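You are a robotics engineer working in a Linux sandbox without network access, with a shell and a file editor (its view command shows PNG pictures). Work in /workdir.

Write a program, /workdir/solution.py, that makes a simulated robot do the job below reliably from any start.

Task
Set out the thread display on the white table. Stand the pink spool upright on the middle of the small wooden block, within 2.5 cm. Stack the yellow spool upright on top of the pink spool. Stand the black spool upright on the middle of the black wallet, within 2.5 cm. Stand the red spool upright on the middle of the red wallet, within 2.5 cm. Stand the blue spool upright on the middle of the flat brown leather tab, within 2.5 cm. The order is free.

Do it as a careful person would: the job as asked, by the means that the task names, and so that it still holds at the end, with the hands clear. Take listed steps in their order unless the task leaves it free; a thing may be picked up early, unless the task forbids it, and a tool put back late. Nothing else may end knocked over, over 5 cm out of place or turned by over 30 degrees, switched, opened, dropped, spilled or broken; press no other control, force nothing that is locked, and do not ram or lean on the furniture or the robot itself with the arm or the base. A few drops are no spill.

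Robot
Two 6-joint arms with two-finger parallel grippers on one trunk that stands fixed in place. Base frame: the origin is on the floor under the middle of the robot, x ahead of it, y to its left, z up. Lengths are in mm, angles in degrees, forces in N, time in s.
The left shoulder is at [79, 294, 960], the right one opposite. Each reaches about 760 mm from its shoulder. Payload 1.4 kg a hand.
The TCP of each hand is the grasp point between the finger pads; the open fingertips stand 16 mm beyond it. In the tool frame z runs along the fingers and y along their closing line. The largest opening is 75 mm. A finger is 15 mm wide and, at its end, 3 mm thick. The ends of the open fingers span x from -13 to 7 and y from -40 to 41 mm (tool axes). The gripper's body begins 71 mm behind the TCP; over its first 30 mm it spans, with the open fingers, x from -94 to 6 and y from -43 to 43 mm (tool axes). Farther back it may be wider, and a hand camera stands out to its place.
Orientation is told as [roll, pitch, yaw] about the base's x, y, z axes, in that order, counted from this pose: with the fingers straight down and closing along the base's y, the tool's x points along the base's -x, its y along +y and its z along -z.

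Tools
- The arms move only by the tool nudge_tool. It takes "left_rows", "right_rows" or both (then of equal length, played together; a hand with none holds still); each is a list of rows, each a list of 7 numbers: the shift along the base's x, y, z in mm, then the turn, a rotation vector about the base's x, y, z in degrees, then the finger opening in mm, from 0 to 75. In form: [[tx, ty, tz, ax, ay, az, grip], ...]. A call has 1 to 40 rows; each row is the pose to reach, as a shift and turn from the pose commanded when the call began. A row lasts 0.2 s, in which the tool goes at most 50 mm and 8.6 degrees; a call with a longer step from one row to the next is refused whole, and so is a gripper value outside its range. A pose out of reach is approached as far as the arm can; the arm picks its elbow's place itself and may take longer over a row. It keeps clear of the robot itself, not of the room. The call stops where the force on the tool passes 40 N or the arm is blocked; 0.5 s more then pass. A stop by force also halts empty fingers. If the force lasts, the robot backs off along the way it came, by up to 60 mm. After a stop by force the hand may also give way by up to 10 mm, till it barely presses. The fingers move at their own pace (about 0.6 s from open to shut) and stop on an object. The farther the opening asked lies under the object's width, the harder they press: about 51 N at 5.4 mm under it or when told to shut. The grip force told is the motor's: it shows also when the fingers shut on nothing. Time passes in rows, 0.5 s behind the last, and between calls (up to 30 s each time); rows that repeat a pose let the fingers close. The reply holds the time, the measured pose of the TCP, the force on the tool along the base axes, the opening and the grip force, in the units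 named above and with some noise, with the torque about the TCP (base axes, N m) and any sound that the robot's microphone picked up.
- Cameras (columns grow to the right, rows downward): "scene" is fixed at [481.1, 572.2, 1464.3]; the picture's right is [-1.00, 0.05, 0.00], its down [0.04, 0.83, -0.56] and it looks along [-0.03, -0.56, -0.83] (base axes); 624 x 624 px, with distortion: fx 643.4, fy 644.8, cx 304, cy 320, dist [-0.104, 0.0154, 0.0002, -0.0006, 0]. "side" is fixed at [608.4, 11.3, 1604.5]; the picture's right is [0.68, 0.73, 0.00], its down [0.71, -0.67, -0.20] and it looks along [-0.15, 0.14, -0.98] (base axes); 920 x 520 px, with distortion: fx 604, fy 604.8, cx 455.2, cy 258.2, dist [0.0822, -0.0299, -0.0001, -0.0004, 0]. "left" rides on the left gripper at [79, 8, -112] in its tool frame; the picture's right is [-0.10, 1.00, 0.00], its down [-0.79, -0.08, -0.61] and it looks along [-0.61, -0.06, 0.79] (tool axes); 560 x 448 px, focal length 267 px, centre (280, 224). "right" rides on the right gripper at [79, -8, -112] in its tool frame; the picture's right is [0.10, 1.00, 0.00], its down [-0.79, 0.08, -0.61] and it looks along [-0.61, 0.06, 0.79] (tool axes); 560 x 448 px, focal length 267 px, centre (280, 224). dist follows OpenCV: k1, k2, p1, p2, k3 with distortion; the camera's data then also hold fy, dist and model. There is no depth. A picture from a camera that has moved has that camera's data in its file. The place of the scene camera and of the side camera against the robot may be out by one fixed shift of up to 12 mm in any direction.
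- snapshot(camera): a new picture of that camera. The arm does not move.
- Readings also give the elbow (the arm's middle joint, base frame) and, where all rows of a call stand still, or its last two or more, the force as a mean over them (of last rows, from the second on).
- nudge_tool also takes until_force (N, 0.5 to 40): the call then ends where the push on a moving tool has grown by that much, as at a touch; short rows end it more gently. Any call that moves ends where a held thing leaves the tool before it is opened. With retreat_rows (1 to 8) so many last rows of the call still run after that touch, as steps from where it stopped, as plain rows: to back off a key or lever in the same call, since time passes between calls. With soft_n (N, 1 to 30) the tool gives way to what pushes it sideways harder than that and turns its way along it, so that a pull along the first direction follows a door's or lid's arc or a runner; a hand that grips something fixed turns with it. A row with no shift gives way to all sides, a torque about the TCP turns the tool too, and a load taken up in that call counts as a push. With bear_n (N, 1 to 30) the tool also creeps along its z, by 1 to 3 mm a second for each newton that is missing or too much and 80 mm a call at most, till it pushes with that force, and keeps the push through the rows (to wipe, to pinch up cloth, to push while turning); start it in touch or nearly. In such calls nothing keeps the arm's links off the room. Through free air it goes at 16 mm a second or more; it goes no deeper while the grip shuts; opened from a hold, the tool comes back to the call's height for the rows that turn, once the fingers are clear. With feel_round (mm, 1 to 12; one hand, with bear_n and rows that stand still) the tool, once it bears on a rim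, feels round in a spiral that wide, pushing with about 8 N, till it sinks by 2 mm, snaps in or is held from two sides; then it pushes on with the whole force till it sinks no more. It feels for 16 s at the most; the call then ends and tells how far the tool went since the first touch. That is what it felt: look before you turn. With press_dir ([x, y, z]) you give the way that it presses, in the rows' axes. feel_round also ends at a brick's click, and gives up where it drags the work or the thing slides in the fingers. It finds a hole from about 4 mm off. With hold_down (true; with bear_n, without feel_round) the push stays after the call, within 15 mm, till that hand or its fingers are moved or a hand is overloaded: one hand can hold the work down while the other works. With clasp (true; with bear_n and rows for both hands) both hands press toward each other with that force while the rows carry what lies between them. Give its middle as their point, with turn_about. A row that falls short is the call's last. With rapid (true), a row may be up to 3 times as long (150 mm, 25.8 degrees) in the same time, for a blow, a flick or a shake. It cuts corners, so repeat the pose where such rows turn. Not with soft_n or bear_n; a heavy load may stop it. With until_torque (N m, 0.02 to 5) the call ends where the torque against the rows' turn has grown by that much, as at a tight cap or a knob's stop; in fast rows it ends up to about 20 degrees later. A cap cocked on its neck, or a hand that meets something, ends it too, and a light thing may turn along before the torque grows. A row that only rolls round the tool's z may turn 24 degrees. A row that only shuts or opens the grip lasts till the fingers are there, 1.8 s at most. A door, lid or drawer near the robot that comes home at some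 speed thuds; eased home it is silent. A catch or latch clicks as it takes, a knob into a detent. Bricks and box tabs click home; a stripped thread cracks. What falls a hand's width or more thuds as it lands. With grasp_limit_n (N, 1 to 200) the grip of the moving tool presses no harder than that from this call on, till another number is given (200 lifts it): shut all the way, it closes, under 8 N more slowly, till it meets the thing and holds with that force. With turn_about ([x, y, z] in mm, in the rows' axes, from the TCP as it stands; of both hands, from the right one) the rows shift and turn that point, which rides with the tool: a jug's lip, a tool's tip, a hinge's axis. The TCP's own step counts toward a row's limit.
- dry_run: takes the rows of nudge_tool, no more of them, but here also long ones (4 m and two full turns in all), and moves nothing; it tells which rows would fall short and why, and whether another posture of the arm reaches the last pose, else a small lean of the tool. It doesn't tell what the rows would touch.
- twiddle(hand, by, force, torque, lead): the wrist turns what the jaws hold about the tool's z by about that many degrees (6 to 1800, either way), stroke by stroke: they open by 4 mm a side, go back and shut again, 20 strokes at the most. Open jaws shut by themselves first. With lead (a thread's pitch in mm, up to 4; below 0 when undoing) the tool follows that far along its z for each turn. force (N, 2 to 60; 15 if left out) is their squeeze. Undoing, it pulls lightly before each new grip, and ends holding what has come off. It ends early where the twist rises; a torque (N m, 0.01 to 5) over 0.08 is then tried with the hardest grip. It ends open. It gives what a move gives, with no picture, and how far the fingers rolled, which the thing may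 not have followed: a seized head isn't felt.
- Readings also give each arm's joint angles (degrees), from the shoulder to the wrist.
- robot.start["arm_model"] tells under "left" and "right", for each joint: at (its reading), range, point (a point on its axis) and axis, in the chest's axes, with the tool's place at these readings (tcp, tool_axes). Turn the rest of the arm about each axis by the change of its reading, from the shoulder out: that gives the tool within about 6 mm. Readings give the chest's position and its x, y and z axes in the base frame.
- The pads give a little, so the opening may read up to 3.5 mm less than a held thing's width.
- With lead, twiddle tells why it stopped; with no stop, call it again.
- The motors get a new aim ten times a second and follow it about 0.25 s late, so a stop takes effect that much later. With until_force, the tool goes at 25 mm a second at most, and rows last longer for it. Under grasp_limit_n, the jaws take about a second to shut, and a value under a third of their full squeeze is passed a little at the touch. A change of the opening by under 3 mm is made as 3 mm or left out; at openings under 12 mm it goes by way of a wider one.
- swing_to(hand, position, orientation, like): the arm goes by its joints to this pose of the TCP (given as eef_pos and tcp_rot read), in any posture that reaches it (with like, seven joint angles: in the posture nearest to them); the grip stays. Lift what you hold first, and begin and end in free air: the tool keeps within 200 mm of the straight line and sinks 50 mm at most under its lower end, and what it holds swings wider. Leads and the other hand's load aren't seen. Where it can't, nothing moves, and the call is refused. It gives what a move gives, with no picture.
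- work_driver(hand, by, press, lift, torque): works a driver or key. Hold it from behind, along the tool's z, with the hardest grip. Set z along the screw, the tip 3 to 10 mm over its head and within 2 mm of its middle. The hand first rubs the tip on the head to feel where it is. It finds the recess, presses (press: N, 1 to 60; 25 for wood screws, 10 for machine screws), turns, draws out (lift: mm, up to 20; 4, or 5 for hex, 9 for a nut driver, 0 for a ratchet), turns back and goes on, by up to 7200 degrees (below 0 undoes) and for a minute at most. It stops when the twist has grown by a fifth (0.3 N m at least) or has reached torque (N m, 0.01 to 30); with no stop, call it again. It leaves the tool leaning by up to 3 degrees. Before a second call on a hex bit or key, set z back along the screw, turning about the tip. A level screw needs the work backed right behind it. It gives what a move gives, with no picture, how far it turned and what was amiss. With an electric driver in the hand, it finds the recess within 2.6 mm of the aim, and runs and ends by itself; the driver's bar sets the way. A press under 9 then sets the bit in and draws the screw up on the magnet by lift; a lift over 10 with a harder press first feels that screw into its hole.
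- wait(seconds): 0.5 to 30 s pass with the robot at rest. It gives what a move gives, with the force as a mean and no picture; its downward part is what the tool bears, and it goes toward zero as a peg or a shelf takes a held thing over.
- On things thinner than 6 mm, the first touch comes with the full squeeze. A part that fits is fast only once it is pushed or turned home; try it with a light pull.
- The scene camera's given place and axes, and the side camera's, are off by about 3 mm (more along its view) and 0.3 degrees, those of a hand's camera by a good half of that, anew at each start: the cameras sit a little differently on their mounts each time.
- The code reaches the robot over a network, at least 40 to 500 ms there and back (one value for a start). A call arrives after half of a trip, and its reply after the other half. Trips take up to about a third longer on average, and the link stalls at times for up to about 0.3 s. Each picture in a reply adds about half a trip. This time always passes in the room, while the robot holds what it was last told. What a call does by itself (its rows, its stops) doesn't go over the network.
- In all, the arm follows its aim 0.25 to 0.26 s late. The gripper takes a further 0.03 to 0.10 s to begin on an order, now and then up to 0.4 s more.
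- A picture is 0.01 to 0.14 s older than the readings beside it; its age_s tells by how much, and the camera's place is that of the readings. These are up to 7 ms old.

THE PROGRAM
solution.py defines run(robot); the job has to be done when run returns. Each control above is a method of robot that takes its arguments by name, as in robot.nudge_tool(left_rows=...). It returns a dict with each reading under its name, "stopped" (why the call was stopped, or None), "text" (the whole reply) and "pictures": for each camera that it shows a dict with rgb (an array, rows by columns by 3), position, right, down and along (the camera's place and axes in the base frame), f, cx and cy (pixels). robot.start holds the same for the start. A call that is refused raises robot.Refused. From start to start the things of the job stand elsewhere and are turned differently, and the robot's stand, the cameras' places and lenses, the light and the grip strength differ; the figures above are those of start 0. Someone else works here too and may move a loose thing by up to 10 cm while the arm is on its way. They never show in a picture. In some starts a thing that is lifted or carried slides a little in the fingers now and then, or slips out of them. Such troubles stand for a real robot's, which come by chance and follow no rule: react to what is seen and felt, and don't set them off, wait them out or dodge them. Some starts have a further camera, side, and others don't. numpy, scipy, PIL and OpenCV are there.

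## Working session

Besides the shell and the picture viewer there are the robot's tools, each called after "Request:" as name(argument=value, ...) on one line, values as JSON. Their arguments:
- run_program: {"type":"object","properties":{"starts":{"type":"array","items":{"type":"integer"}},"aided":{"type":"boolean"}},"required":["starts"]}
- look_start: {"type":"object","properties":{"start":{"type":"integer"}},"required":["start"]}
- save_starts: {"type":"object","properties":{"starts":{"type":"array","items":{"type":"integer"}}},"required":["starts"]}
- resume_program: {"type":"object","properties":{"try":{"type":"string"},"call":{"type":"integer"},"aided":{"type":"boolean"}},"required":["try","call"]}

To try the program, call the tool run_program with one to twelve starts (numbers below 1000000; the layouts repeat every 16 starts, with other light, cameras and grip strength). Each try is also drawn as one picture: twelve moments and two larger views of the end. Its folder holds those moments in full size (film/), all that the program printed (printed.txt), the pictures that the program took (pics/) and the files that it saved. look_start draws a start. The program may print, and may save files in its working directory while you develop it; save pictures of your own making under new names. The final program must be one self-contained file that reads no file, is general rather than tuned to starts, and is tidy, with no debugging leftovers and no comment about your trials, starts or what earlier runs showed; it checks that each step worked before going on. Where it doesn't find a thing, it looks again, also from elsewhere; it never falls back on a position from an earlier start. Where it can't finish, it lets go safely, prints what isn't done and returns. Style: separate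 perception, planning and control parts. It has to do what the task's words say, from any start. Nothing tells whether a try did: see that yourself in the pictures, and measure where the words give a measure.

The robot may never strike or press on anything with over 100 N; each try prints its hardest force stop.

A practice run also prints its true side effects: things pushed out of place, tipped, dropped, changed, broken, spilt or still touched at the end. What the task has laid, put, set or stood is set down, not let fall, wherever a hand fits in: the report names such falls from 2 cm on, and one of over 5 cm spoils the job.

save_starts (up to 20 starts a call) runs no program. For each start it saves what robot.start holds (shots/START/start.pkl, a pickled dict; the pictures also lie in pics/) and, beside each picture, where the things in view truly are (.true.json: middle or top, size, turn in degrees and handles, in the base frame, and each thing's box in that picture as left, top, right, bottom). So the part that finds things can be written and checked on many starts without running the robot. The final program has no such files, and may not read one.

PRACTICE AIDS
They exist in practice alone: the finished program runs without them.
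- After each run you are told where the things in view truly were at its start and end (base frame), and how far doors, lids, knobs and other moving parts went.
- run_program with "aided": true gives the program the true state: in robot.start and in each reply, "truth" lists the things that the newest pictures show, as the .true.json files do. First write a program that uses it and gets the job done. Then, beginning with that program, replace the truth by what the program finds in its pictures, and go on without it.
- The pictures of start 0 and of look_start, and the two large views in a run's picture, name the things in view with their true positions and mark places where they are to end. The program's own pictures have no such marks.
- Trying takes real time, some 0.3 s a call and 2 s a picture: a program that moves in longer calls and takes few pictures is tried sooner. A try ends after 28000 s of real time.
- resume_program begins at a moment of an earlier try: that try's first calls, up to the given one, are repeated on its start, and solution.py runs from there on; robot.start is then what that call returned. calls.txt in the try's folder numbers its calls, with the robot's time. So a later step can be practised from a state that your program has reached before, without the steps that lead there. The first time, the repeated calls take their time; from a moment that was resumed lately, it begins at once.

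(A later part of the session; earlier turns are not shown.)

```bash
cd /workdir/dev && ls -la && cat build.sh && cat p1_base.py
```

```text
total 264
drwxr-xr-x 2 agent agent  4096 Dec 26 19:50 .
drwxr-xr-x 8 agent agent  4096 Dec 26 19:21 ..
-rw-r--r-- 1 agent agent  1097 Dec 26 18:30 an1.py
-rw-r--r-- 1 agent agent  1941 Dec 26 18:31 an2.py
-rw-r--r-- 1 agent agent   873 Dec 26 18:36 an3.py
-rwxr-xr-x 1 agent agent   258 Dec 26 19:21 build.sh
-rw-r--r-- 1 agent agent 65281 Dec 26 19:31 clean.py
-rw-r--r-- 1 agent agent  1676 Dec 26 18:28 col.py
-rw-r--r-- 1 agent agent  1175 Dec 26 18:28 data.py
-rw-r--r-- 1 agent agent  2566 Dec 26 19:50 dbg_tail.py
-rw-r--r-- 1 agent agent  2707 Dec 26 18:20 kin.py
-rw-r--r-- 1 agent agent   784 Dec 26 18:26 mont.py
-rw-r--r-- 1 agent agent 10824 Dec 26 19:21 p1_base.py
-rw-r--r-- 1 agent agent 33190 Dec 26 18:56 p2_old.py
-rw-r--r-- 1 agent agent 34104 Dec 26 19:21 p2_perc.py
-rw-r--r-- 1 agent agent 10725 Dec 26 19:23 p3_plan.py
-rw-r--r-- 1 agent agent  9628 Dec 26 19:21 p4_ctrl.py
-rw-r--r-- 1 agent agent   502 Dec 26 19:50 pic.py
-rw-r--r-- 1 agent agent  9740 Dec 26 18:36 proto.py
-rw-r--r-- 1 agent agent  2566 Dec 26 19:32 replay.py
-rw-r--r-- 1 agent agent  1468 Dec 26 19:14 t1.py
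-rw-r--r-- 1 agent agent   801 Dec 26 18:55 t2.py
-rw-r--r-- 1 agent agent  1466 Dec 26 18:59 t3.py
-rw-r--r-- 1 agent agent  1460 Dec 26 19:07 t4.py
-rw-r--r-- 1 agent agent  1540 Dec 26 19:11 t5.py
-rw-r--r-- 1 agent agent  1269 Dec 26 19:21 t6.py
-rw-r--r-- 1 agent agent  1938 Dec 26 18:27 truecam.py
#!/bin/bash
cd /workdir/dev
cat p1_base.py p2_perc.py p3_plan.py p4_ctrl.py > /workdir/dev/clean.py
if [ "$1" = dbg ]; then cat clean.py dbg_tail.py > /workdir/solution.py; else cp clean.py /workdir/solution.py; fi
python3 -m py_compile /workdir/solution.py
"""Sets out the thread display: five spools onto a block, two wallets and a leather tab.

Perception fits shape models of the things to the pictures and, with them, corrects the places of
the cameras and the readings of the arms. Planning chooses a hand and a grasp that reach both ends
of a move with room to spare. Control carries the move out and checks each step by sight and grip.

Lengths are in mm and angles in radians. Poses are 4 x 4 matrices in the table frame: the base
frame raised to the table top. A thing's origin is the middle of its foot.
"""
import itertools
from collections import namedtuple

import cv2
import numpy as np
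from scipy.spatial.transform import Rotation

SIDES = ("left", "right")
GOALS = {"red spool": "red wallet", "black spool": "black wallet", "blue spool": "leather tab",
         "pink spool": "wooden block", "yellow spool": "pink spool"}
GOAL_RADIUS = 20.0
STACK_RADIUS = 8.0
TABLE_GUESS = 650.0
WORK_AREA = np.array([[280.0, -520.0], [920.0, 520.0]])
DEGREE = np.pi / 180
UP = np.array([0.0, 0.0, 1.0])
FINGERS_DOWN = np.diag([-1.0, 1.0, -1.0])


# ==================================================================================================
# Geometry: poses, the arms and the shapes of the things
# ==================================================================================================

def unit(vectors):
    return vectors / (np.linalg.norm(vectors, axis=-1, keepdims=True) + 1e-12)


def ramp(values, zero_at, one_at):
    return np.clip((values - zero_at) / (one_at - zero_at), 0, 1)


def turn(rotation_vectors):
    return Rotation.from_rotvec(rotation_vectors).as_matrix()


def about(axis, angles):
    """Rotation matrices about the x (0), y (1) or z (2) axis."""
    return turn(np.multiply.outer(angles, np.eye(3)[axis]))


def make_pose(position=(0, 0, 0), axes=np.eye(3)):
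    position = np.asarray(position, float)
    pose = np.zeros(np.broadcast_shapes(position.shape[:-1], axes.shape[:-2]) + (4, 4))
    pose[..., :3, :3], pose[..., :3, 3], pose[..., 3, 3] = axes, position, 1
    return pose


def place_points(pose, points):
    return points @ np.swapaxes(pose[..., :3, :3], -1, -2) + pose[..., None, :3, 3]


def displaced(pose, step):
    """The pose shifted by step[:3] and turned about its own origin by step[3:]."""
    return make_pose(pose[..., :3, 3] + step[..., :3], turn(step[..., 3:]) @ pose[..., :3, :3])


def displacement(start, end):
    """The step that takes start to end."""
    rotation = end[..., :3, :3] @ np.swapaxes(start[..., :3, :3], -1, -2)
    return np.concatenate([end[..., :3, 3] - start[..., :3, 3],
                           Rotation.from_matrix(rotation).as_rotvec()], axis=-1)


def raised(pose, height):
    return make_pose(height * UP) @ pose


def tilt(pose):
    return np.arccos(np.clip(pose[2, 2], -1, 1))


def corners(xs, ys, zs):
    return np.array(list(itertools.product(xs, ys, zs)), float)


def hand_parts(side, opening):
    """Convex parts of a hand in the tool frame: the two fingers first, then body, wrist, camera."""
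    gap, across = opening / 2, 9 if side == "left" else -9
    finger = np.vstack([corners([-11, 5], [gap, gap + 3], [16]),
                        corners([-50, 6], [gap, gap + 26], [-66])])
    camera = corners(*[[-12, 12]] * 3) @ about(1, -38 * DEGREE).T + [87.5, across, -123]
    return [finger, finger * [1, -1, 1],
            corners([-94, 6], [-gap - 26, gap + 26], [-101, -66]),
            corners([-94, -45], [-gap - 15, gap + 15], [-66, -50]),
            corners([-115, -14], [-35, 35], [-230, -101]),
            corners([-15, 80], [across - 5, across + 5], [-135, -120]),
            camera]


class Chain:
    """The six turning joints of an arm, in the base frame; works on many postures at once."""

    MOVING = [0, 1, 3, 4, 5, 6]
    STRAIGHTEST_ELBOW = 20 * DEGREE

    def __init__(self, start, side):
        model = start["arm_model"][side]
        chest = make_pose(start["chest position"], np.array(start["chest axes"]).T)
        self.zero = np.radians(model["at"])[self.MOVING]
        self.low, self.high = np.radians(model["range"])[self.MOVING].T
        self.low[2] = max(self.low[2], self.STRAIGHTEST_ELBOW)
        self.points = place_points(chest, np.array(model["point"]))[self.MOVING]
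        self.axes = unit(np.array(model["axis"])[self.MOVING] @ chest[:3, :3].T)
        tool_axes = Rotation.from_matrix(np.array(model["tool_axes"]).T).as_matrix()
        self.tool = chest @ make_pose(model["tcp"], tool_axes)

    def forward(self, joints):
        """The tool's pose, and a point on and the direction of each joint's axis."""
        link = np.broadcast_to(np.eye(4), joints.shape[:-1] + (4, 4))
        points, axes = [], []
        for k, (point, axis) in enumerate(zip(self.points, self.axes)):
            points.append(link[..., :3, :3] @ point + link[..., :3, 3])
            axes.append(link[..., :3, :3] @ axis)
            rotation = turn(np.multiply.outer(joints[..., k] - self.zero[k], axis))
            link = link @ make_pose(point - rotation @ point, rotation)
        return link @ self.tool, np.stack(points, -2), np.stack(axes, -2)

    def inverse(self, poses, seed, limits=True):
        """Joint angles for the poses, and by how much they fall short."""
        joints = np.broadcast_to(seed, poses.shape[:-2] + (6,)).copy()
        lever = np.array([1, 1, 1, 200, 200, 200])
        for _ in range(30):
            tool, points, axes = self.forward(joints)
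            error = displacement(tool, poses) * lever
            slopes = np.concatenate([np.cross(axes, tool[..., None, :3, 3] - points), axes], -1) * lever
            normal = slopes @ np.swapaxes(slopes, -1, -2) + 20 * np.eye(6)
            step = np.linalg.solve(normal, slopes @ error[..., None])[..., 0]
            step /= np.maximum(1, np.abs(step).max(-1, keepdims=True) / 0.35)
            before, joints = joints, joints + step
            if limits:
                joints = np.clip(joints, self.low, self.high)
            if np.abs(joints - before).max() < 1e-4:
                break
        return joints, np.linalg.norm(error, axis=-1)

    def bearing(self, point):
        """The direction from the shoulder to a point, about the vertical."""
        return np.arctan2(point[..., 1] - self.points[0, 1], point[..., 0] - self.points[0, 0])


class Spool:
    """A cylinder of coloured thread between two white flanges."""

    radius, thread_radius, height, flange = 15.0, 14.0, 56.0, 3.8
    breadth, roughness = 36.0, 0.2

    def __init__(self, paint):
        self.paint = paint
        angles = np.linspace(0, 2 * np.pi, 16, endpoint=False)
        rim = self.radius * np.stack([np.cos(angles), np.sin(angles), 0 * angles], 1)
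        self.hull = np.vstack([rim, rim + self.height * UP])

    def distance(self, points):
        outside = np.stack([np.hypot(points[..., 0], points[..., 1]) - self.radius,
                            np.abs(points[..., 2] - self.height / 2) - self.height / 2], -1)
        return np.linalg.norm(np.maximum(outside, 0), axis=-1) + np.minimum(outside.max(-1), 0)

    def outline(self, eye):
        """Points round the thread as seen from eye, in order, with tangents and outward directions."""
        reach = max(np.hypot(eye[0], eye[1]), self.radius + 1)
        bearing, limb = np.arctan2(eye[1], eye[0]), np.arccos(self.thread_radius / reach)
        overhang = np.sqrt(self.radius ** 2 - self.thread_radius ** 2) / reach
        low = self.flange + 1.5 + overhang * max(0, -eye[2])
        high = self.height - self.flange - 1.5 - overhang * max(0, eye[2] - self.height)
        pieces = []
        for way, level in ((1, self.height - self.flange), (-1, self.flange)):
            radial = about(2, bearing + way * limb * np.linspace(-0.85, 0.85, 9))[:, :, 0]
            radius = self.radius if way * (eye[2] - level) > 0 else self.thread_radius
            pieces.append((level * UP + radius * radial, np.cross(UP, radial), way * UP))
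            if high > low:
                radial = about(2, bearing + way * limb)[:, 0]
                levels = np.linspace(low, high, 12)[::-way, None]
                pieces.append((levels * UP + self.thread_radius * radial, UP, radial))
        return [np.vstack(part) for part in zip(*(np.broadcast_arrays(*p) for p in pieces))]

    def postures(self):
        """Sets of ways to rest, the likelier first, each with the thing's middle over the origin."""
        lying = make_pose([-self.height / 2, 0, self.radius], about(1, np.pi / 2))
        return [np.eye(4)[None], make_pose(axes=about(2, np.arange(8) * np.pi / 8)) @ lying]


class Slab:
    """A box with rounded edges."""

    def __init__(self, paint, size, rounding, roughness):
        self.paint, self.size, self.height = paint, np.array(size, float), size[2]
        self.breadth, self.rounding, self.roughness = np.sqrt(size[0] * size[1]), rounding, roughness
        self.hull = corners([-0.5, 0.5], [-0.5, 0.5], [0, 1]) * self.size

    def distance(self, points):
        outside = np.abs(points - self.height / 2 * UP) - self.size / 2
        return np.linalg.norm(np.maximum(outside, 0), axis=-1) + np.minimum(outside.max(-1), 0)

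    def outline(self, eye):
        """Points on the silhouette as seen from eye, with tangents and outward directions."""
        core, middle, axes = self.size / 2 - self.rounding, self.height / 2 * UP, np.eye(3)
        eye = eye - middle
        pieces = []
        for k, a, b in itertools.product(range(3), (-1, 1), (-1, 1)):
            i, j, count = (k + 1) % 3, (k + 2) % 3, round(core[k] / 4)
            if count and (a * eye[i] > core[i]) != (b * eye[j] > core[j]):
                edge = a * core[i] * axes[i] + b * core[j] * axes[j]
                outward = unit(np.cross(axes[k], eye - edge))
                outward *= np.sign(outward @ edge)
                along = np.linspace(-0.95, 0.95, count)[:, None] * core[k] * axes[k]
                pieces.append((middle + edge + self.rounding * outward + along, axes[k], outward))
        return [np.vstack(part) for part in zip(*(np.broadcast_arrays(*p) for p in pieces))]

    def postures(self):
        """Sets of ways to rest, each with the thing's middle over the origin."""
        return [make_pose(axes=about(2, np.arange(12) * np.pi / 12))]


SHAPES = {"wooden block": Slab("wood", (130, 120, 90), 3.3, 0.6),
          "red wallet": Slab("red", (110, 85, 23), 7.2, 1.0),
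          "black wallet": Slab("black", (110, 85, 23), 7.2, 1.4),
          "leather tab": Slab("leather", (40, 100, 3), 0, 0.4),
          **{name: Spool(name.split()[0]) for name in GOALS}}


def middle_of(name, pose):
    return pose[..., :3, 3] + SHAPES[name].height / 2 * pose[..., :3, 2]


def top_of(name, pose):
    return pose[..., :3, 3] + SHAPES[name].height * pose[..., :3, 2]
```

```bash
cd /workdir/dev && cat p2_perc.py | head -520
```

```text
# ==================================================================================================
# Perception
# ==================================================================================================

# Hue and its half range in degrees, least and greatest saturation, least brightness.
PAINTS = {"blue": (221, 15, 0.37, 2, 0.12), "yellow": (44.5, 8, 0.48, 2, 0.25),
          "pink": (-4, 16, 0.14, 0.46, 0.3), "red": (1, 11, 0.42, 2, 0.15),
          "wood": (31.5, 5, 0.48, 2, 0.2), "leather": (22.5, 5, 0.41, 2, 0.15)}
GOOD_MATCH = 0.55
LEAST_SUPPORT, FIRM_SUPPORT = 0.1, 0.5
CELL = 4.0
GRID = np.stack(np.meshgrid(*(np.arange(*ends, CELL) for ends in WORK_AREA.T), 0, indexing="ij"), -1)[:, :, 0]
Match = namedtuple("Match", "score seen")
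Masks = namedtuple("Masks", "hidden alike")


def fill_hull(image, pixels):
    hull = cv2.convexHull(np.round(np.clip(pixels, -3000, 3000) * 8).astype(np.int32))
    cv2.fillConvexPoly(image, hull, 1, cv2.LINE_8, 3)


def square(width):
    return np.ones((width, width), np.uint8)


def opened(mask, width):
    """The mask without its parts narrower than width."""
    return cv2.morphologyEx(mask.astype(np.uint8), cv2.MORPH_OPEN, square(width))


def sample(image, pixels):
    pixels = pixels.astype(np.float32)
    return cv2.remap(image, pixels[..., 0], pixels[..., 1], cv2.INTER_LINEAR,
                     borderMode=cv2.BORDER_REPLICATE)


def camera_pose(picture):
    axes = np.array([picture["right"], picture["down"], picture["along"]]).T
    return make_pose(picture["position"], Rotation.from_matrix(axes).as_matrix())


class View:
    """One picture with its camera model. Its pose, colours and hidden parts are set by the World."""

    def __init__(self, camera, picture):
        self.camera, self.raw = camera, picture["rgb"].astype(np.float32)
        self.given = self.pose = camera_pose(picture)
        self.focal = np.array([picture["f"], picture.get("fy", picture["f"])])
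        self.centre = np.array([picture["cx"], picture["cy"]]) - 0.5
        self.distortion = picture.get("dist")
        self.size = np.array(self.raw.shape[1::-1])
        self.hidden = np.zeros(self.raw.shape[:2], np.uint8)
        self.joints = self.rgb = self.light = self.hsv = None
        self.layers, self.tolerance = {}, 18

    @property
    def eye(self):
        return self.pose[:3, 3]

    def depth(self, points):
        return (points - self.eye) @ self.pose[:3, 2]

    def project(self, points):
        local = (points - self.eye) @ self.pose[:3, :3]
        flat = local[..., :2] / np.maximum(local[..., 2:], 5)
        if self.distortion is not None:
            k1, k2, p1, p2, k3 = self.distortion
            x, y = flat[..., 0], flat[..., 1]
            r2 = np.minimum(x * x + y * y, 1.5)
            gain = 1 + r2 * (k1 + r2 * (k2 + r2 * k3))
            flat = np.stack([x * gain + 2 * p1 * x * y + p2 * (r2 + 2 * x * x),
                             y * gain + 2 * p2 * x * y + p1 * (r2 + 2 * y * y)], -1)
        return flat * self.focal + self.centre

    def slopes(self, points):
        """Pixels moved per mm along each axis, as n x 2 x 3."""
        return np.stack([self.project(points + a / 2) - self.project(points - a / 2)
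                         for a in np.eye(3)], -1)

    def at_height(self, pixel, height):
        """The point at that height which shows at the pixel; None if the ray does not get there."""
        aim = np.array(pixel, float)
        for _ in range(4):
            ray = self.pose[:3, :3] @ np.append((aim - self.centre) / self.focal, 1)
            aim += pixel - self.project(self.eye + 100 * ray)
        if ray[2] > -0.05 or height > self.eye[2]:
            return None
        return self.eye + ray * (height - self.eye[2]) / ray[2]

    def inside(self, pixels):
        return ((pixels >= 1) & (pixels <= self.size - 2)).all(-1)

    def white_level(self):
        """The colour of the lit table top, from the bright part of the area before the robot."""
        spots = corners(np.arange(400, 800, 8), np.arange(-280, 280, 8), [0])
        pixels = self.project(spots)
        pixels = pixels[self.inside(pixels)].astype(int)
        colours = self.raw[pixels[:, 1], pixels[:, 0]] if len(pixels) > 200 else self.raw.reshape(-1, 3)
        brightness = colours.mean(1)
        level = np.percentile(brightness, 90)
        bright = colours[brightness > 0.6 * level]
        bright = bright[bright.max(1) <= max(249, np.percentile(bright.max(1), 10))]
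        return level * np.median(bright / bright.mean(1, keepdims=True), axis=0)

    def balance(self, white):
        self.rgb = (self.raw / white).astype(np.float32)
        self.light = self.rgb ** 2.2
        self.hsv = cv2.cvtColor(cv2.GaussianBlur(self.rgb, (0, 0), 0.7), cv2.COLOR_RGB2HSV)

    def layer(self, paint):
        """How much each pixel looks like the paint, from 0 to 1."""
        if paint not in self.layers:
            hue, saturation, value = cv2.split(self.hsv)
            if paint == "black":
                likeness = ramp(value, 0.42, 0.30) * ramp(saturation * value, 0.12, 0.07)
            elif paint == "white":
                likeness = ramp(value, 0.28, 0.40) * ramp(saturation, 0.32, 0.18)
            else:
                middle, spread, palest, richest, darkest = PAINTS[paint]
                likeness = (ramp(np.abs((hue - middle + 180) % 360 - 180), 1.25 * spread, 0.8 * spread)
                            * ramp(saturation, 0.85 * palest, 1.15 * palest)
                            * ramp(saturation, 1.1 * richest, 0.9 * richest)
                            * ramp(value, 0.7 * darkest, darkest))
            self.layers[paint] = likeness.astype(np.float32)
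        return self.layers[paint]

    def cover(self, mask, points):
        """Marks the picture of a convex body in the mask."""
        if self.depth(points).max() > 15:
            fill_hull(mask, self.project(points))

    def shows(self, name, pose):
        """Whether the thing would lie before the camera and at least partly in the picture."""
        hull = place_points(pose, SHAPES[name].hull)
        pixels = self.project(hull)
        return (self.depth(hull).min() > 25 and (pixels.max(0) > 0).all()
                and (pixels.min(0) < self.size).all())

    def outline(self, name, pose):
        """The thing's outline as points in space, their pixels, and outward normals in the picture."""
        points, tangents, outward = SHAPES[name].outline(pose[:3, :3].T @ (self.eye - pose[:3, 3]))
        points = place_points(pose, points)
        pixels = self.project(points)
        along, away = (self.project(points + 0.1 * d @ pose[:3, :3].T) - pixels for d in (tangents, outward))
        normals = unit(along)[:, ::-1] * [1, -1]
        return points, pixels, normals * np.sign((normals * away).sum(1, keepdims=True))


def match_region(view, name, pose, masks, radius):
    """Scores the thing's coloured region at each shift up to radius, as maps of score and share seen.

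    Before a thing of the same paint, only a spool's white flanges count as a sign of it.
    """
    shape = SHAPES[name]
    outline, hull = view.outline(name, pose)[1], view.project(place_points(pose, shape.hull))
    rim = int(np.clip(0.12 * np.ptp(hull, axis=0).min(), 3, 8))
    low = np.floor(np.maximum(hull.min(0), -radius - 60)).astype(int) - rim - 1
    high = np.ceil(np.minimum(hull.max(0), view.size + radius + 60)).astype(int) + rim + 2
    body, painted = np.zeros((2, *(high - low)[::-1]), np.uint8)
    if isinstance(shape, Spool):
        fill_hull(body, hull - low)
        cv2.fillPoly(painted, [np.round((outline - low) * 8).astype(np.int32)], 1, cv2.LINE_8, 3)
    else:
        fill_hull(painted, outline - low)
    body |= painted
    around, flanges = cv2.dilate(body, square(2 * rim + 1)) - body, body - painted
    painted = cv2.erode(painted, square(3))

    def window(image):
        shift = np.float32([[1, 0, radius - low[0]], [0, 1, radius - low[1]]])
        size = tuple(map(int, high - low + 2 * radius))
        return cv2.warpAffine(image, shift, size, flags=cv2.INTER_NEAREST).astype(np.float32)

    def sums(region, paint, among):
        """The paint in the region and the region's area, both among the given pixels."""
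        return np.array([cv2.matchTemplate(image, region.astype(np.float32), cv2.TM_CCORR)
                         for image in (window(view.layer(paint)) * among, among)])

    def share(found, region, if_unseen):
        doubt = 2 + 0.02 * region.sum()
        return (found[0] + doubt * if_unseen) / (found[1] + doubt)

    visible, alike = window(1 - masks.hidden), window(masks.alike)
    plain = visible * (1 - cv2.dilate(alike, square(5)))
    signs, whole, clearness = sums(painted, shape.paint, plain), 1, 1
    if isinstance(shape, Spool):
        whole = 0.3 + 0.7 * ramp(share(sums(flanges, "white", visible), flanges, 0.6), 0.1, 0.6)
        clearness = ramp(np.linalg.norm(np.cross(pose[:3, 2], unit(view.eye - pose[:3, 3]))), 0.25, 0.45)
        if alike.any():
            signs += sums(cv2.erode(flanges, square(3)), "white", visible * cv2.erode(alike, square(5)))
            whole = whole * ramp(share(sums(painted, shape.paint, visible), painted, 0.6), 0.2, 0.6)
    score = share(signs, painted, 0.5) - 0.8 * share(sums(around, shape.paint, plain), around, 0.2)
    return score * whole, clearness * np.clip(signs[1] / max(painted.sum(), 90), 0, 1)


def merit(score, seen):
    return (score - 0.3) * ramp(seen, 0, 0.6)


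def best_shift(view, name, pose, masks, radius):
    """The shift in the picture at which the thing matches best, and that match."""
    score, seen = match_region(view, name, pose, masks, radius)
    row, column = np.unravel_index(merit(score, seen).argmax(), score.shape)
    return np.array([column, row]) - radius, Match(score[row, column], seen[row, column])


def find_edges(view, name, pose, masks, reach):
    """Seeks the paint's edge across the outline.

    Gives the outline's points with an edge, their normals, how far out the edge lies in pixels,
    and how many points were open to view.
    """
    points, pixels, normals = view.outline(name, pose)
    offsets = np.arange(-reach - 4, reach + 4.1, 0.5)
    probes = pixels[:, None] + offsets[:, None] * normals[:, None]
    sideways = (normals[:, ::-1] * [1, -1])[:, None]
    colour = sum(sample(view.light, probes + k * sideways) for k in (-1, 0, 1)) / 3
    paint = sample(view.layer(SHAPES[name].paint), probes)
    own = np.zeros_like(masks.alike)
    view.cover(own, place_points(pose, SHAPES[name].hull))
    blocked = (sample(masks.hidden | (masks.alike > cv2.dilate(own, square(3))), probes) > 0) | ~view.inside(probes)
    spots, rows = np.arange(8, len(offsets) - 8), np.arange(len(points))
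    drop = sum(paint[:, spots - k] - paint[:, spots + k] for k in (3, 4, 5, 6)) / 4
    drop *= ~(blocked[:, spots - 4] | blocked[:, spots] | blocked[:, spots + 4])
    sharpness = np.linalg.norm(colour[:, spots + 1] - colour[:, spots - 1], axis=2)
    best = (np.maximum(drop, 0) * np.sqrt(sharpness) * (1 - 0.3 * (offsets[spots] / reach) ** 2)).argmax(1)
    profile = colour[rows[:, None], spots[best, None] + np.arange(-5, 6)]
    inner, contrast = profile[:, :3].mean(1), profile[:, -3:].mean(1) - profile[:, :3].mean(1)
    strength = (contrast ** 2).sum(1) + 1e-9
    beyond = np.clip(((profile[:, 1:-1] - inner[:, None]) * contrast[:, None]).sum(2) / strength[:, None], 0, 1)
    misses = offsets[spots[best]] + 0.5 * (4.5 - beyond.sum(1))
    found = (drop[rows, best] > 0.45) & (strength > 0.001)
    return points[found], normals[found], misses[found], (found | ~blocked.any(1)).sum()


def edge_noise(view, name, points):
    return 0.45 + SHAPES[name].roughness * view.focal[0] / view.depth(points)


def edge_agreement(view, name, pose, masks):
    """The share of the outline along which the picture has an edge of the thing's shape."""
    points, normals, misses, in_view = find_edges(view, name, pose, masks, 2)
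    slack = np.column_stack([normals, np.ones(len(points))])
    misses = misses - slack @ np.linalg.solve(slack.T @ slack + 2 * np.eye(3), slack.T @ misses)
    return (1.5 + (np.abs(misses) < edge_noise(view, name, points)).sum()) / (3 + in_view)


def edge_terms(view, name, pose, masks, reach):
    """Weighted equations rows @ step = misses for a step of the thing that puts it on its edges."""
    points, normals, misses, _ = find_edges(view, name, pose, masks, reach)
    pull = (normals[:, :, None] * view.slopes(points)).sum(1)
    noise = edge_noise(view, name, points)
    weights = np.sqrt(min(1, 16 / max(len(points), 1)) / (1 + (misses / np.maximum(noise, reach / 3)) ** 2)) / noise
    return np.hstack([pull, np.cross(points - pose[:3, 3], pull)]) * weights[:, None], misses * weights


def fit_alone(view, name, pose, masks, freedom, radius):
    """Fits one thing in a view whose pose is taken as known; freedom's columns are its likely steps."""
    shift = best_shift(view, name, pose, masks, radius)[0]
    rows = view.slopes(middle_of(name, pose)) @ freedom[:3] / 2
    amounts = np.linalg.solve(rows.T @ rows + np.eye(freedom.shape[1]), rows.T @ shift / 2)
    for reach in (8, 6, 4, 3, 2, 2):
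        rows, misses = edge_terms(view, name, displaced(pose, freedom @ amounts), masks, reach)
        rows = rows @ freedom
        amounts = amounts + np.linalg.solve(rows.T @ rows + np.eye(len(amounts)), rows.T @ misses - amounts)
    pose = displaced(pose, freedom @ amounts)
    return pose, best_shift(view, name, pose, masks, 1)[1] if view.shows(name, pose) else Match(0, 0)


class World:
    """Where things, cameras and hands truly are: one Gaussian estimate, updated picture by picture.

    It holds the table's height, a correction of each fixed camera, for each arm the errors of its
    joint readings and of its tool, and for each thing a step from the pose where it was first seen.
    """

    JOINT_PLAY = 0.2 * DEGREE

    def __init__(self, start):
        self.chains = {side: Chain(start, side) for side in SIDES}
        self.fixed_cameras = [camera for camera in start["pictures"] if camera not in SIDES]
        spreads = {"table": [20.0]}
        spreads.update({camera: [6] * 3 + [0.3 * DEGREE] * 3 for camera in self.fixed_cameras})
        spreads.update({side: [*np.radians([1, 1.5, 2, 3, 2, 3]), 4, 4, 4, *[DEGREE] * 3] for side in SIDES})
        spreads.update({name: [1] * 6 for name in SHAPES})
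        ends = np.cumsum([len(spread) for spread in spreads.values()])
        self.slots = {key: np.arange(end - len(spreads[key]), end) for key, end in zip(spreads, ends)}
        self.mean = np.zeros(ends[-1])
        self.covariance = np.diag(np.concatenate(list(spreads.values())) ** 2)
        self.anchors, self.whites, self.held = {}, {}, {}
        self.joints = {side: chain.zero for side, chain in self.chains.items()}
        self.last_viewed = dict(self.joints)
        self.play, self.openings = dict.fromkeys(SIDES, 0.0), {}
        self.mounts = {side: np.linalg.inv(read_pose(start, side)) @ camera_pose(start["pictures"][side])
                       for side in SIDES}
        self.clutter = Clutter()
        self.take_readings(start)

    # ---- the hands

    def take_readings(self, reply):
        for side in SIDES:
            self._read_arm(side, read_pose(reply, side))
            self.openings[side] = reply[side + "_grip_width"]

    def _read_arm(self, side, pose):
        joints = self.chains[side].inverse(pose, self.joints[side], limits=False)[0]
        self.play[side] = np.clip(self.play[side] + joints[0] - self.joints[side][0],
                                  -self.JOINT_PLAY, self.JOINT_PLAY)
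        self.joints[side] = joints

    def _arm_errors(self, side, state):
        """Joint errors, and the transforms that go before and after the chain to give the true tool."""
        errors = state[self.slots[side]]
        return (errors[:6] - self.play[side] * np.eye(6)[0],
                make_pose(-(TABLE_GUESS + state[0]) * UP), displaced(np.eye(4), errors[6:]))

    def tool(self, side, joints=None, state=None):
        """The tool's true pose at these joint readings, by default the present ones."""
        offsets, before, after = self._arm_errors(side, self.mean if state is None else state)
        return before @ self.chains[side].forward((self.joints[side] if joints is None else joints) + offsets)[0] @ after

    def joints_for(self, side, poses, seed=None):
        """The joint readings that put the tool truly at the poses, and by how much they fall short."""
        offsets, before, after = self._arm_errors(side, self.mean)
        chain = self.chains[side]
        joints, short = chain.inverse(np.linalg.inv(before) @ poses @ np.linalg.inv(after),
                                      (self.joints[side] if seed is None else seed) + offsets)
        return joints - offsets, short

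    def links(self, side, joints):
        """Shoulder, elbow and wrist of an arm."""
        offsets, before, _ = self._arm_errors(side, self.mean)
        return self.chains[side].forward(joints + offsets)[1][..., 1:4, :] + before[:3, 3]

    # ---- the things

    def pose(self, name):
        return displaced(self.anchors[name], self.mean[self.slots[name]])

    def poses(self):
        return {name: self.pose(name) for name in self.anchors}

    def put(self, name, pose, spread):
        """Starts a thing afresh, resting at about this pose."""
        slot = self.slots[name]
        self.anchors[name], self.mean[slot] = pose, 0
        self.covariance[slot], self.covariance[:, slot] = 0, 0
        on_table = place_points(pose, SHAPES[name].hull)[:, 2].min() < 1
        rise, lean = (0.2, 0.2 * DEGREE) if on_table else (0.7, 0.5 * DEGREE)
        self.covariance[slot, slot] = np.square([spread, spread, rise, lean, lean, spread * DEGREE])

    def forget(self, name):
        self.anchors.pop(name, None)

    def loosen(self, name, spread):
        """Allows that a thing has shifted a little since it was last seen."""
        slot = self.slots[name][[0, 1, 5]]
        self.covariance[slot, slot] += np.square([spread, spread, spread * DEGREE])

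    def level_at(self, spots, name):
        """The height at which a thing would rest at each spot: on the table, or a spool on a top."""
        levels = np.zeros(spots.shape[:-1])
        for other, pose in self.poses().items() if name in GOALS else ():
            if (other not in GOALS or other == GOALS[name]) and tilt(pose) < 15 * DEGREE:
                inside = place_points(np.linalg.inv(pose), spots * [1, 1, 0] + middle_of(other, pose) * UP)
                over = SHAPES[other].distance(inside) < 0
                levels[over] = np.maximum(levels[over], pose[2, 3] + SHAPES[other].height)
        return levels

    # ---- the pictures

    def view(self, camera, picture):
        """Prepares a picture: camera pose, colour balance and the parts hidden by the robot."""
        view = View(camera, picture)
        if camera in SIDES:
            self._read_arm(camera, view.given @ np.linalg.inv(self.mounts[camera]))
            view.joints = self.joints[camera]
            moved = np.abs(view.joints - self.last_viewed[camera])
            self.last_viewed[camera] = view.joints
            drift = np.concatenate([np.minimum(0.5 * moved, 0.12 * DEGREE) + 0.006 * moved,
                                    [0.2 + 0.6 * moved.max()] * 3, [0.05 * DEGREE] * 3])
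            self.covariance[self.slots[camera], self.slots[camera]] += drift ** 2
        view.pose = self._camera(view, self.mean)
        if camera not in self.whites:
            self.whites[camera] = view.white_level()
        view.balance(self.whites[camera])
        for side in SIDES:
            self._hide_arm(view, side)
        return view

    def _hide_arm(self, view, side):
        tool, parts = self.tool(side), hand_parts(side, self.openings[side])
        own = side == view.camera
        margin = corners(*[[-1.2, 1.2] if own else [-7, 7]] * 3)
        for part in parts[:4] if own else parts:
            view.cover(view.hidden, place_points(tool, (part[:, None] + margin).reshape(-1, 3)))
        if not own:
            links = self.links(side, self.joints[side])
            for ends in (links[:2], links[1:]):
                view.cover(view.hidden, (ends[:, None] + corners(*[[-38, 38]] * 3)).reshape(-1, 3))
            if side in self.held:
                self._hide_load(view, side)

    def _hide_load(self, view, side):
        name, in_hand = self.held[side]
        hull = (SHAPES[name].hull[:, None] + corners(*[[-1, 1]] * 3)).reshape(-1, 3)
        view.cover(view.hidden, place_points(self.tool(side) @ in_hand, hull))

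    def _camera(self, view, state):
        if view.camera in SIDES:
            return self.tool(view.camera, view.joints, state) @ self.mounts[view.camera]
        return raised(displaced(view.given, state[self.slots[view.camera]]), -TABLE_GUESS - state[0])

    def _camera_slopes(self, view):
        """The camera's step for each element of the state, as 6 x n."""
        slopes = np.zeros((6, len(self.mean)))
        for k in [0, *self.slots[view.camera]]:
            moved = self._camera(view, self.mean + 1e-4 * (np.arange(len(self.mean)) == k))
            slopes[:, k] = displacement(view.pose, moved) / 1e-4
        return slopes

    def _in_state(self, view, name, rows, camera_slopes):
        """Turns rows on a thing's step into rows on the state, in which the camera moves too."""
        lever = np.cross(self.pose(name)[:3, 3] - view.eye, rows[:, :3])
        result = -np.hstack([rows[:, :3], rows[:, 3:] + lever]) @ camera_slopes
        result[:, self.slots[name]] += rows
        return result

    def masks(self, view, name, pose):
        """The pixels of what stands before a thing, and of what stands behind it in its own paint."""
        hidden, alike = view.hidden.copy(), np.zeros_like(view.hidden)
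        hull = place_points(pose, SHAPES[name].hull)
        for other, other_pose in self.poses().items():
            if other == name:
                continue
            other_hull = place_points(other_pose, SHAPES[other].hull)
            below = other_hull[:, 2].max() < hull[:, 2].min() + 4
            above = other_hull[:, 2].min() > hull[:, 2].max() - 4
            nearer = (np.linalg.norm((middle_of(other, other_pose) - view.eye)[:2])
                      < np.linalg.norm((middle_of(name, pose) - view.eye)[:2]))
            if not below and (above or nearer):
                view.cover(hidden, other_hull)
            elif SHAPES[other].paint == SHAPES[name].paint:
                view.cover(alike, other_hull)
        return Masks(hidden, alike)

    def match(self, view, name, pose, radius=1):
        if not view.shows(name, pose):
            return Match(0, 0)
        return best_shift(view, name, pose, self.masks(view, name, pose), radius)[1]

    def absorb(self, view):
        """Updates the estimate from a view; gives for each known thing how well it matches there."""
        prior = self.mean.copy()
        view.pose = self._camera(view, prior)
        names = [name for name, pose in self.poses().items() if view.shows(name, pose)]
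        while True:
            self.mean = prior.copy()
            view.pose = self._camera(view, prior)
            information = self._align(view, names, prior)
            matches = {name: self.match(view, name, pose) for name, pose in self.poses().items()}
            doubtful = [name for name in names if matches[name].score < GOOD_MATCH and matches[name].seen > 0.15]
            if not doubtful:
                self.covariance = np.linalg.inv(information)
                self.covariance = (self.covariance + self.covariance.T) / 2
                if sum(matches[name].seen for name in names) > 1.5:
                    view.tolerance = 4
                return matches
            names = [name for name in names if name not in doubtful]

    def _align(self, view, names, prior):
        """Moves the mean till the named things lie on their edges; gives the information matrix."""
        information = prior_information = np.linalg.inv(self.covariance)
        if not names:
            return information
        camera_slopes = self._camera_slopes(view)

        def solve(rows, misses):
            normal = rows.T @ rows + prior_information
            self.mean = self.mean + np.linalg.solve(normal, rows.T @ misses - prior_information @ (self.mean - prior))
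            view.pose = self._camera(view, self.mean)
            return normal

        rows = [self._in_state(view, name, np.hstack([view.slopes(middle_of(name, self.pose(name))),
                                                      np.zeros((2, 3))]), camera_slopes) for name in names]
        spread = np.median([np.sqrt(np.trace(r @ self.covariance @ r.T)) for r in rows])
        radius = int(np.clip(2.5 * spread + 4, 6, 50))
        total = 0
        for name in names:
            pose = self.pose(name)
            score, seen = match_region(view, name, pose, self.masks(view, name, pose), radius)
            total = total + np.maximum(score, 0) * seen
        total = cv2.GaussianBlur(total, (0, 0), 0.5 + radius / 25)
        shift = np.array(np.unravel_index(total.argmax(), total.shape))[::-1] - radius
        solve(np.vstack(rows) / 4, np.tile(shift, len(names)) / 4)
        for round_, reach in enumerate((12, 12, 9, 7, 5, 3, 2, 2)):
            if round_ % 3 == 0:
                camera_slopes = self._camera_slopes(view)
                masks = {name: self.masks(view, name, self.pose(name)) for name in names}
            terms = [(name, *edge_terms(view, name, self.pose(name), masks[name], min(reach, radius)))
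                     for name in names]
            information = solve(np.vstack([self._in_state(view, name, rows, camera_slopes) for name, rows, _ in terms]),
                                np.concatenate([misses for _, _, misses in terms]))
        return information

    def see_load(self, view):
        """Measures how the spool sits in the hand that took this view; gives whether it is there."""
        name, in_hand = self.held[view.camera]
        tool = self.tool(view.camera)
        pose, axes = tool @ in_hand, tool[:3, :3]
        pivot = np.cross(axes[:, 1], pose[:3, 3] - tool[:3, 3])
        freedom = np.vstack([np.column_stack([axes * [4, 1.5, 4], 4 * DEGREE * pivot, np.zeros((3, 2))]),
                             np.column_stack([np.zeros((3, 3)), 4 * DEGREE * axes[:, 1], DEGREE * axes[:, ::2]])])
        pose, match = fit_alone(view, name, pose, Masks(view.hidden, self.masks(view, name, pose).alike), freedom, 20)
        if match.score > 0.4:
            self.held[view.camera] = name, np.linalg.inv(tool) @ pose
        self._hide_load(view, view.camera)
        return match.score > 0.4
```

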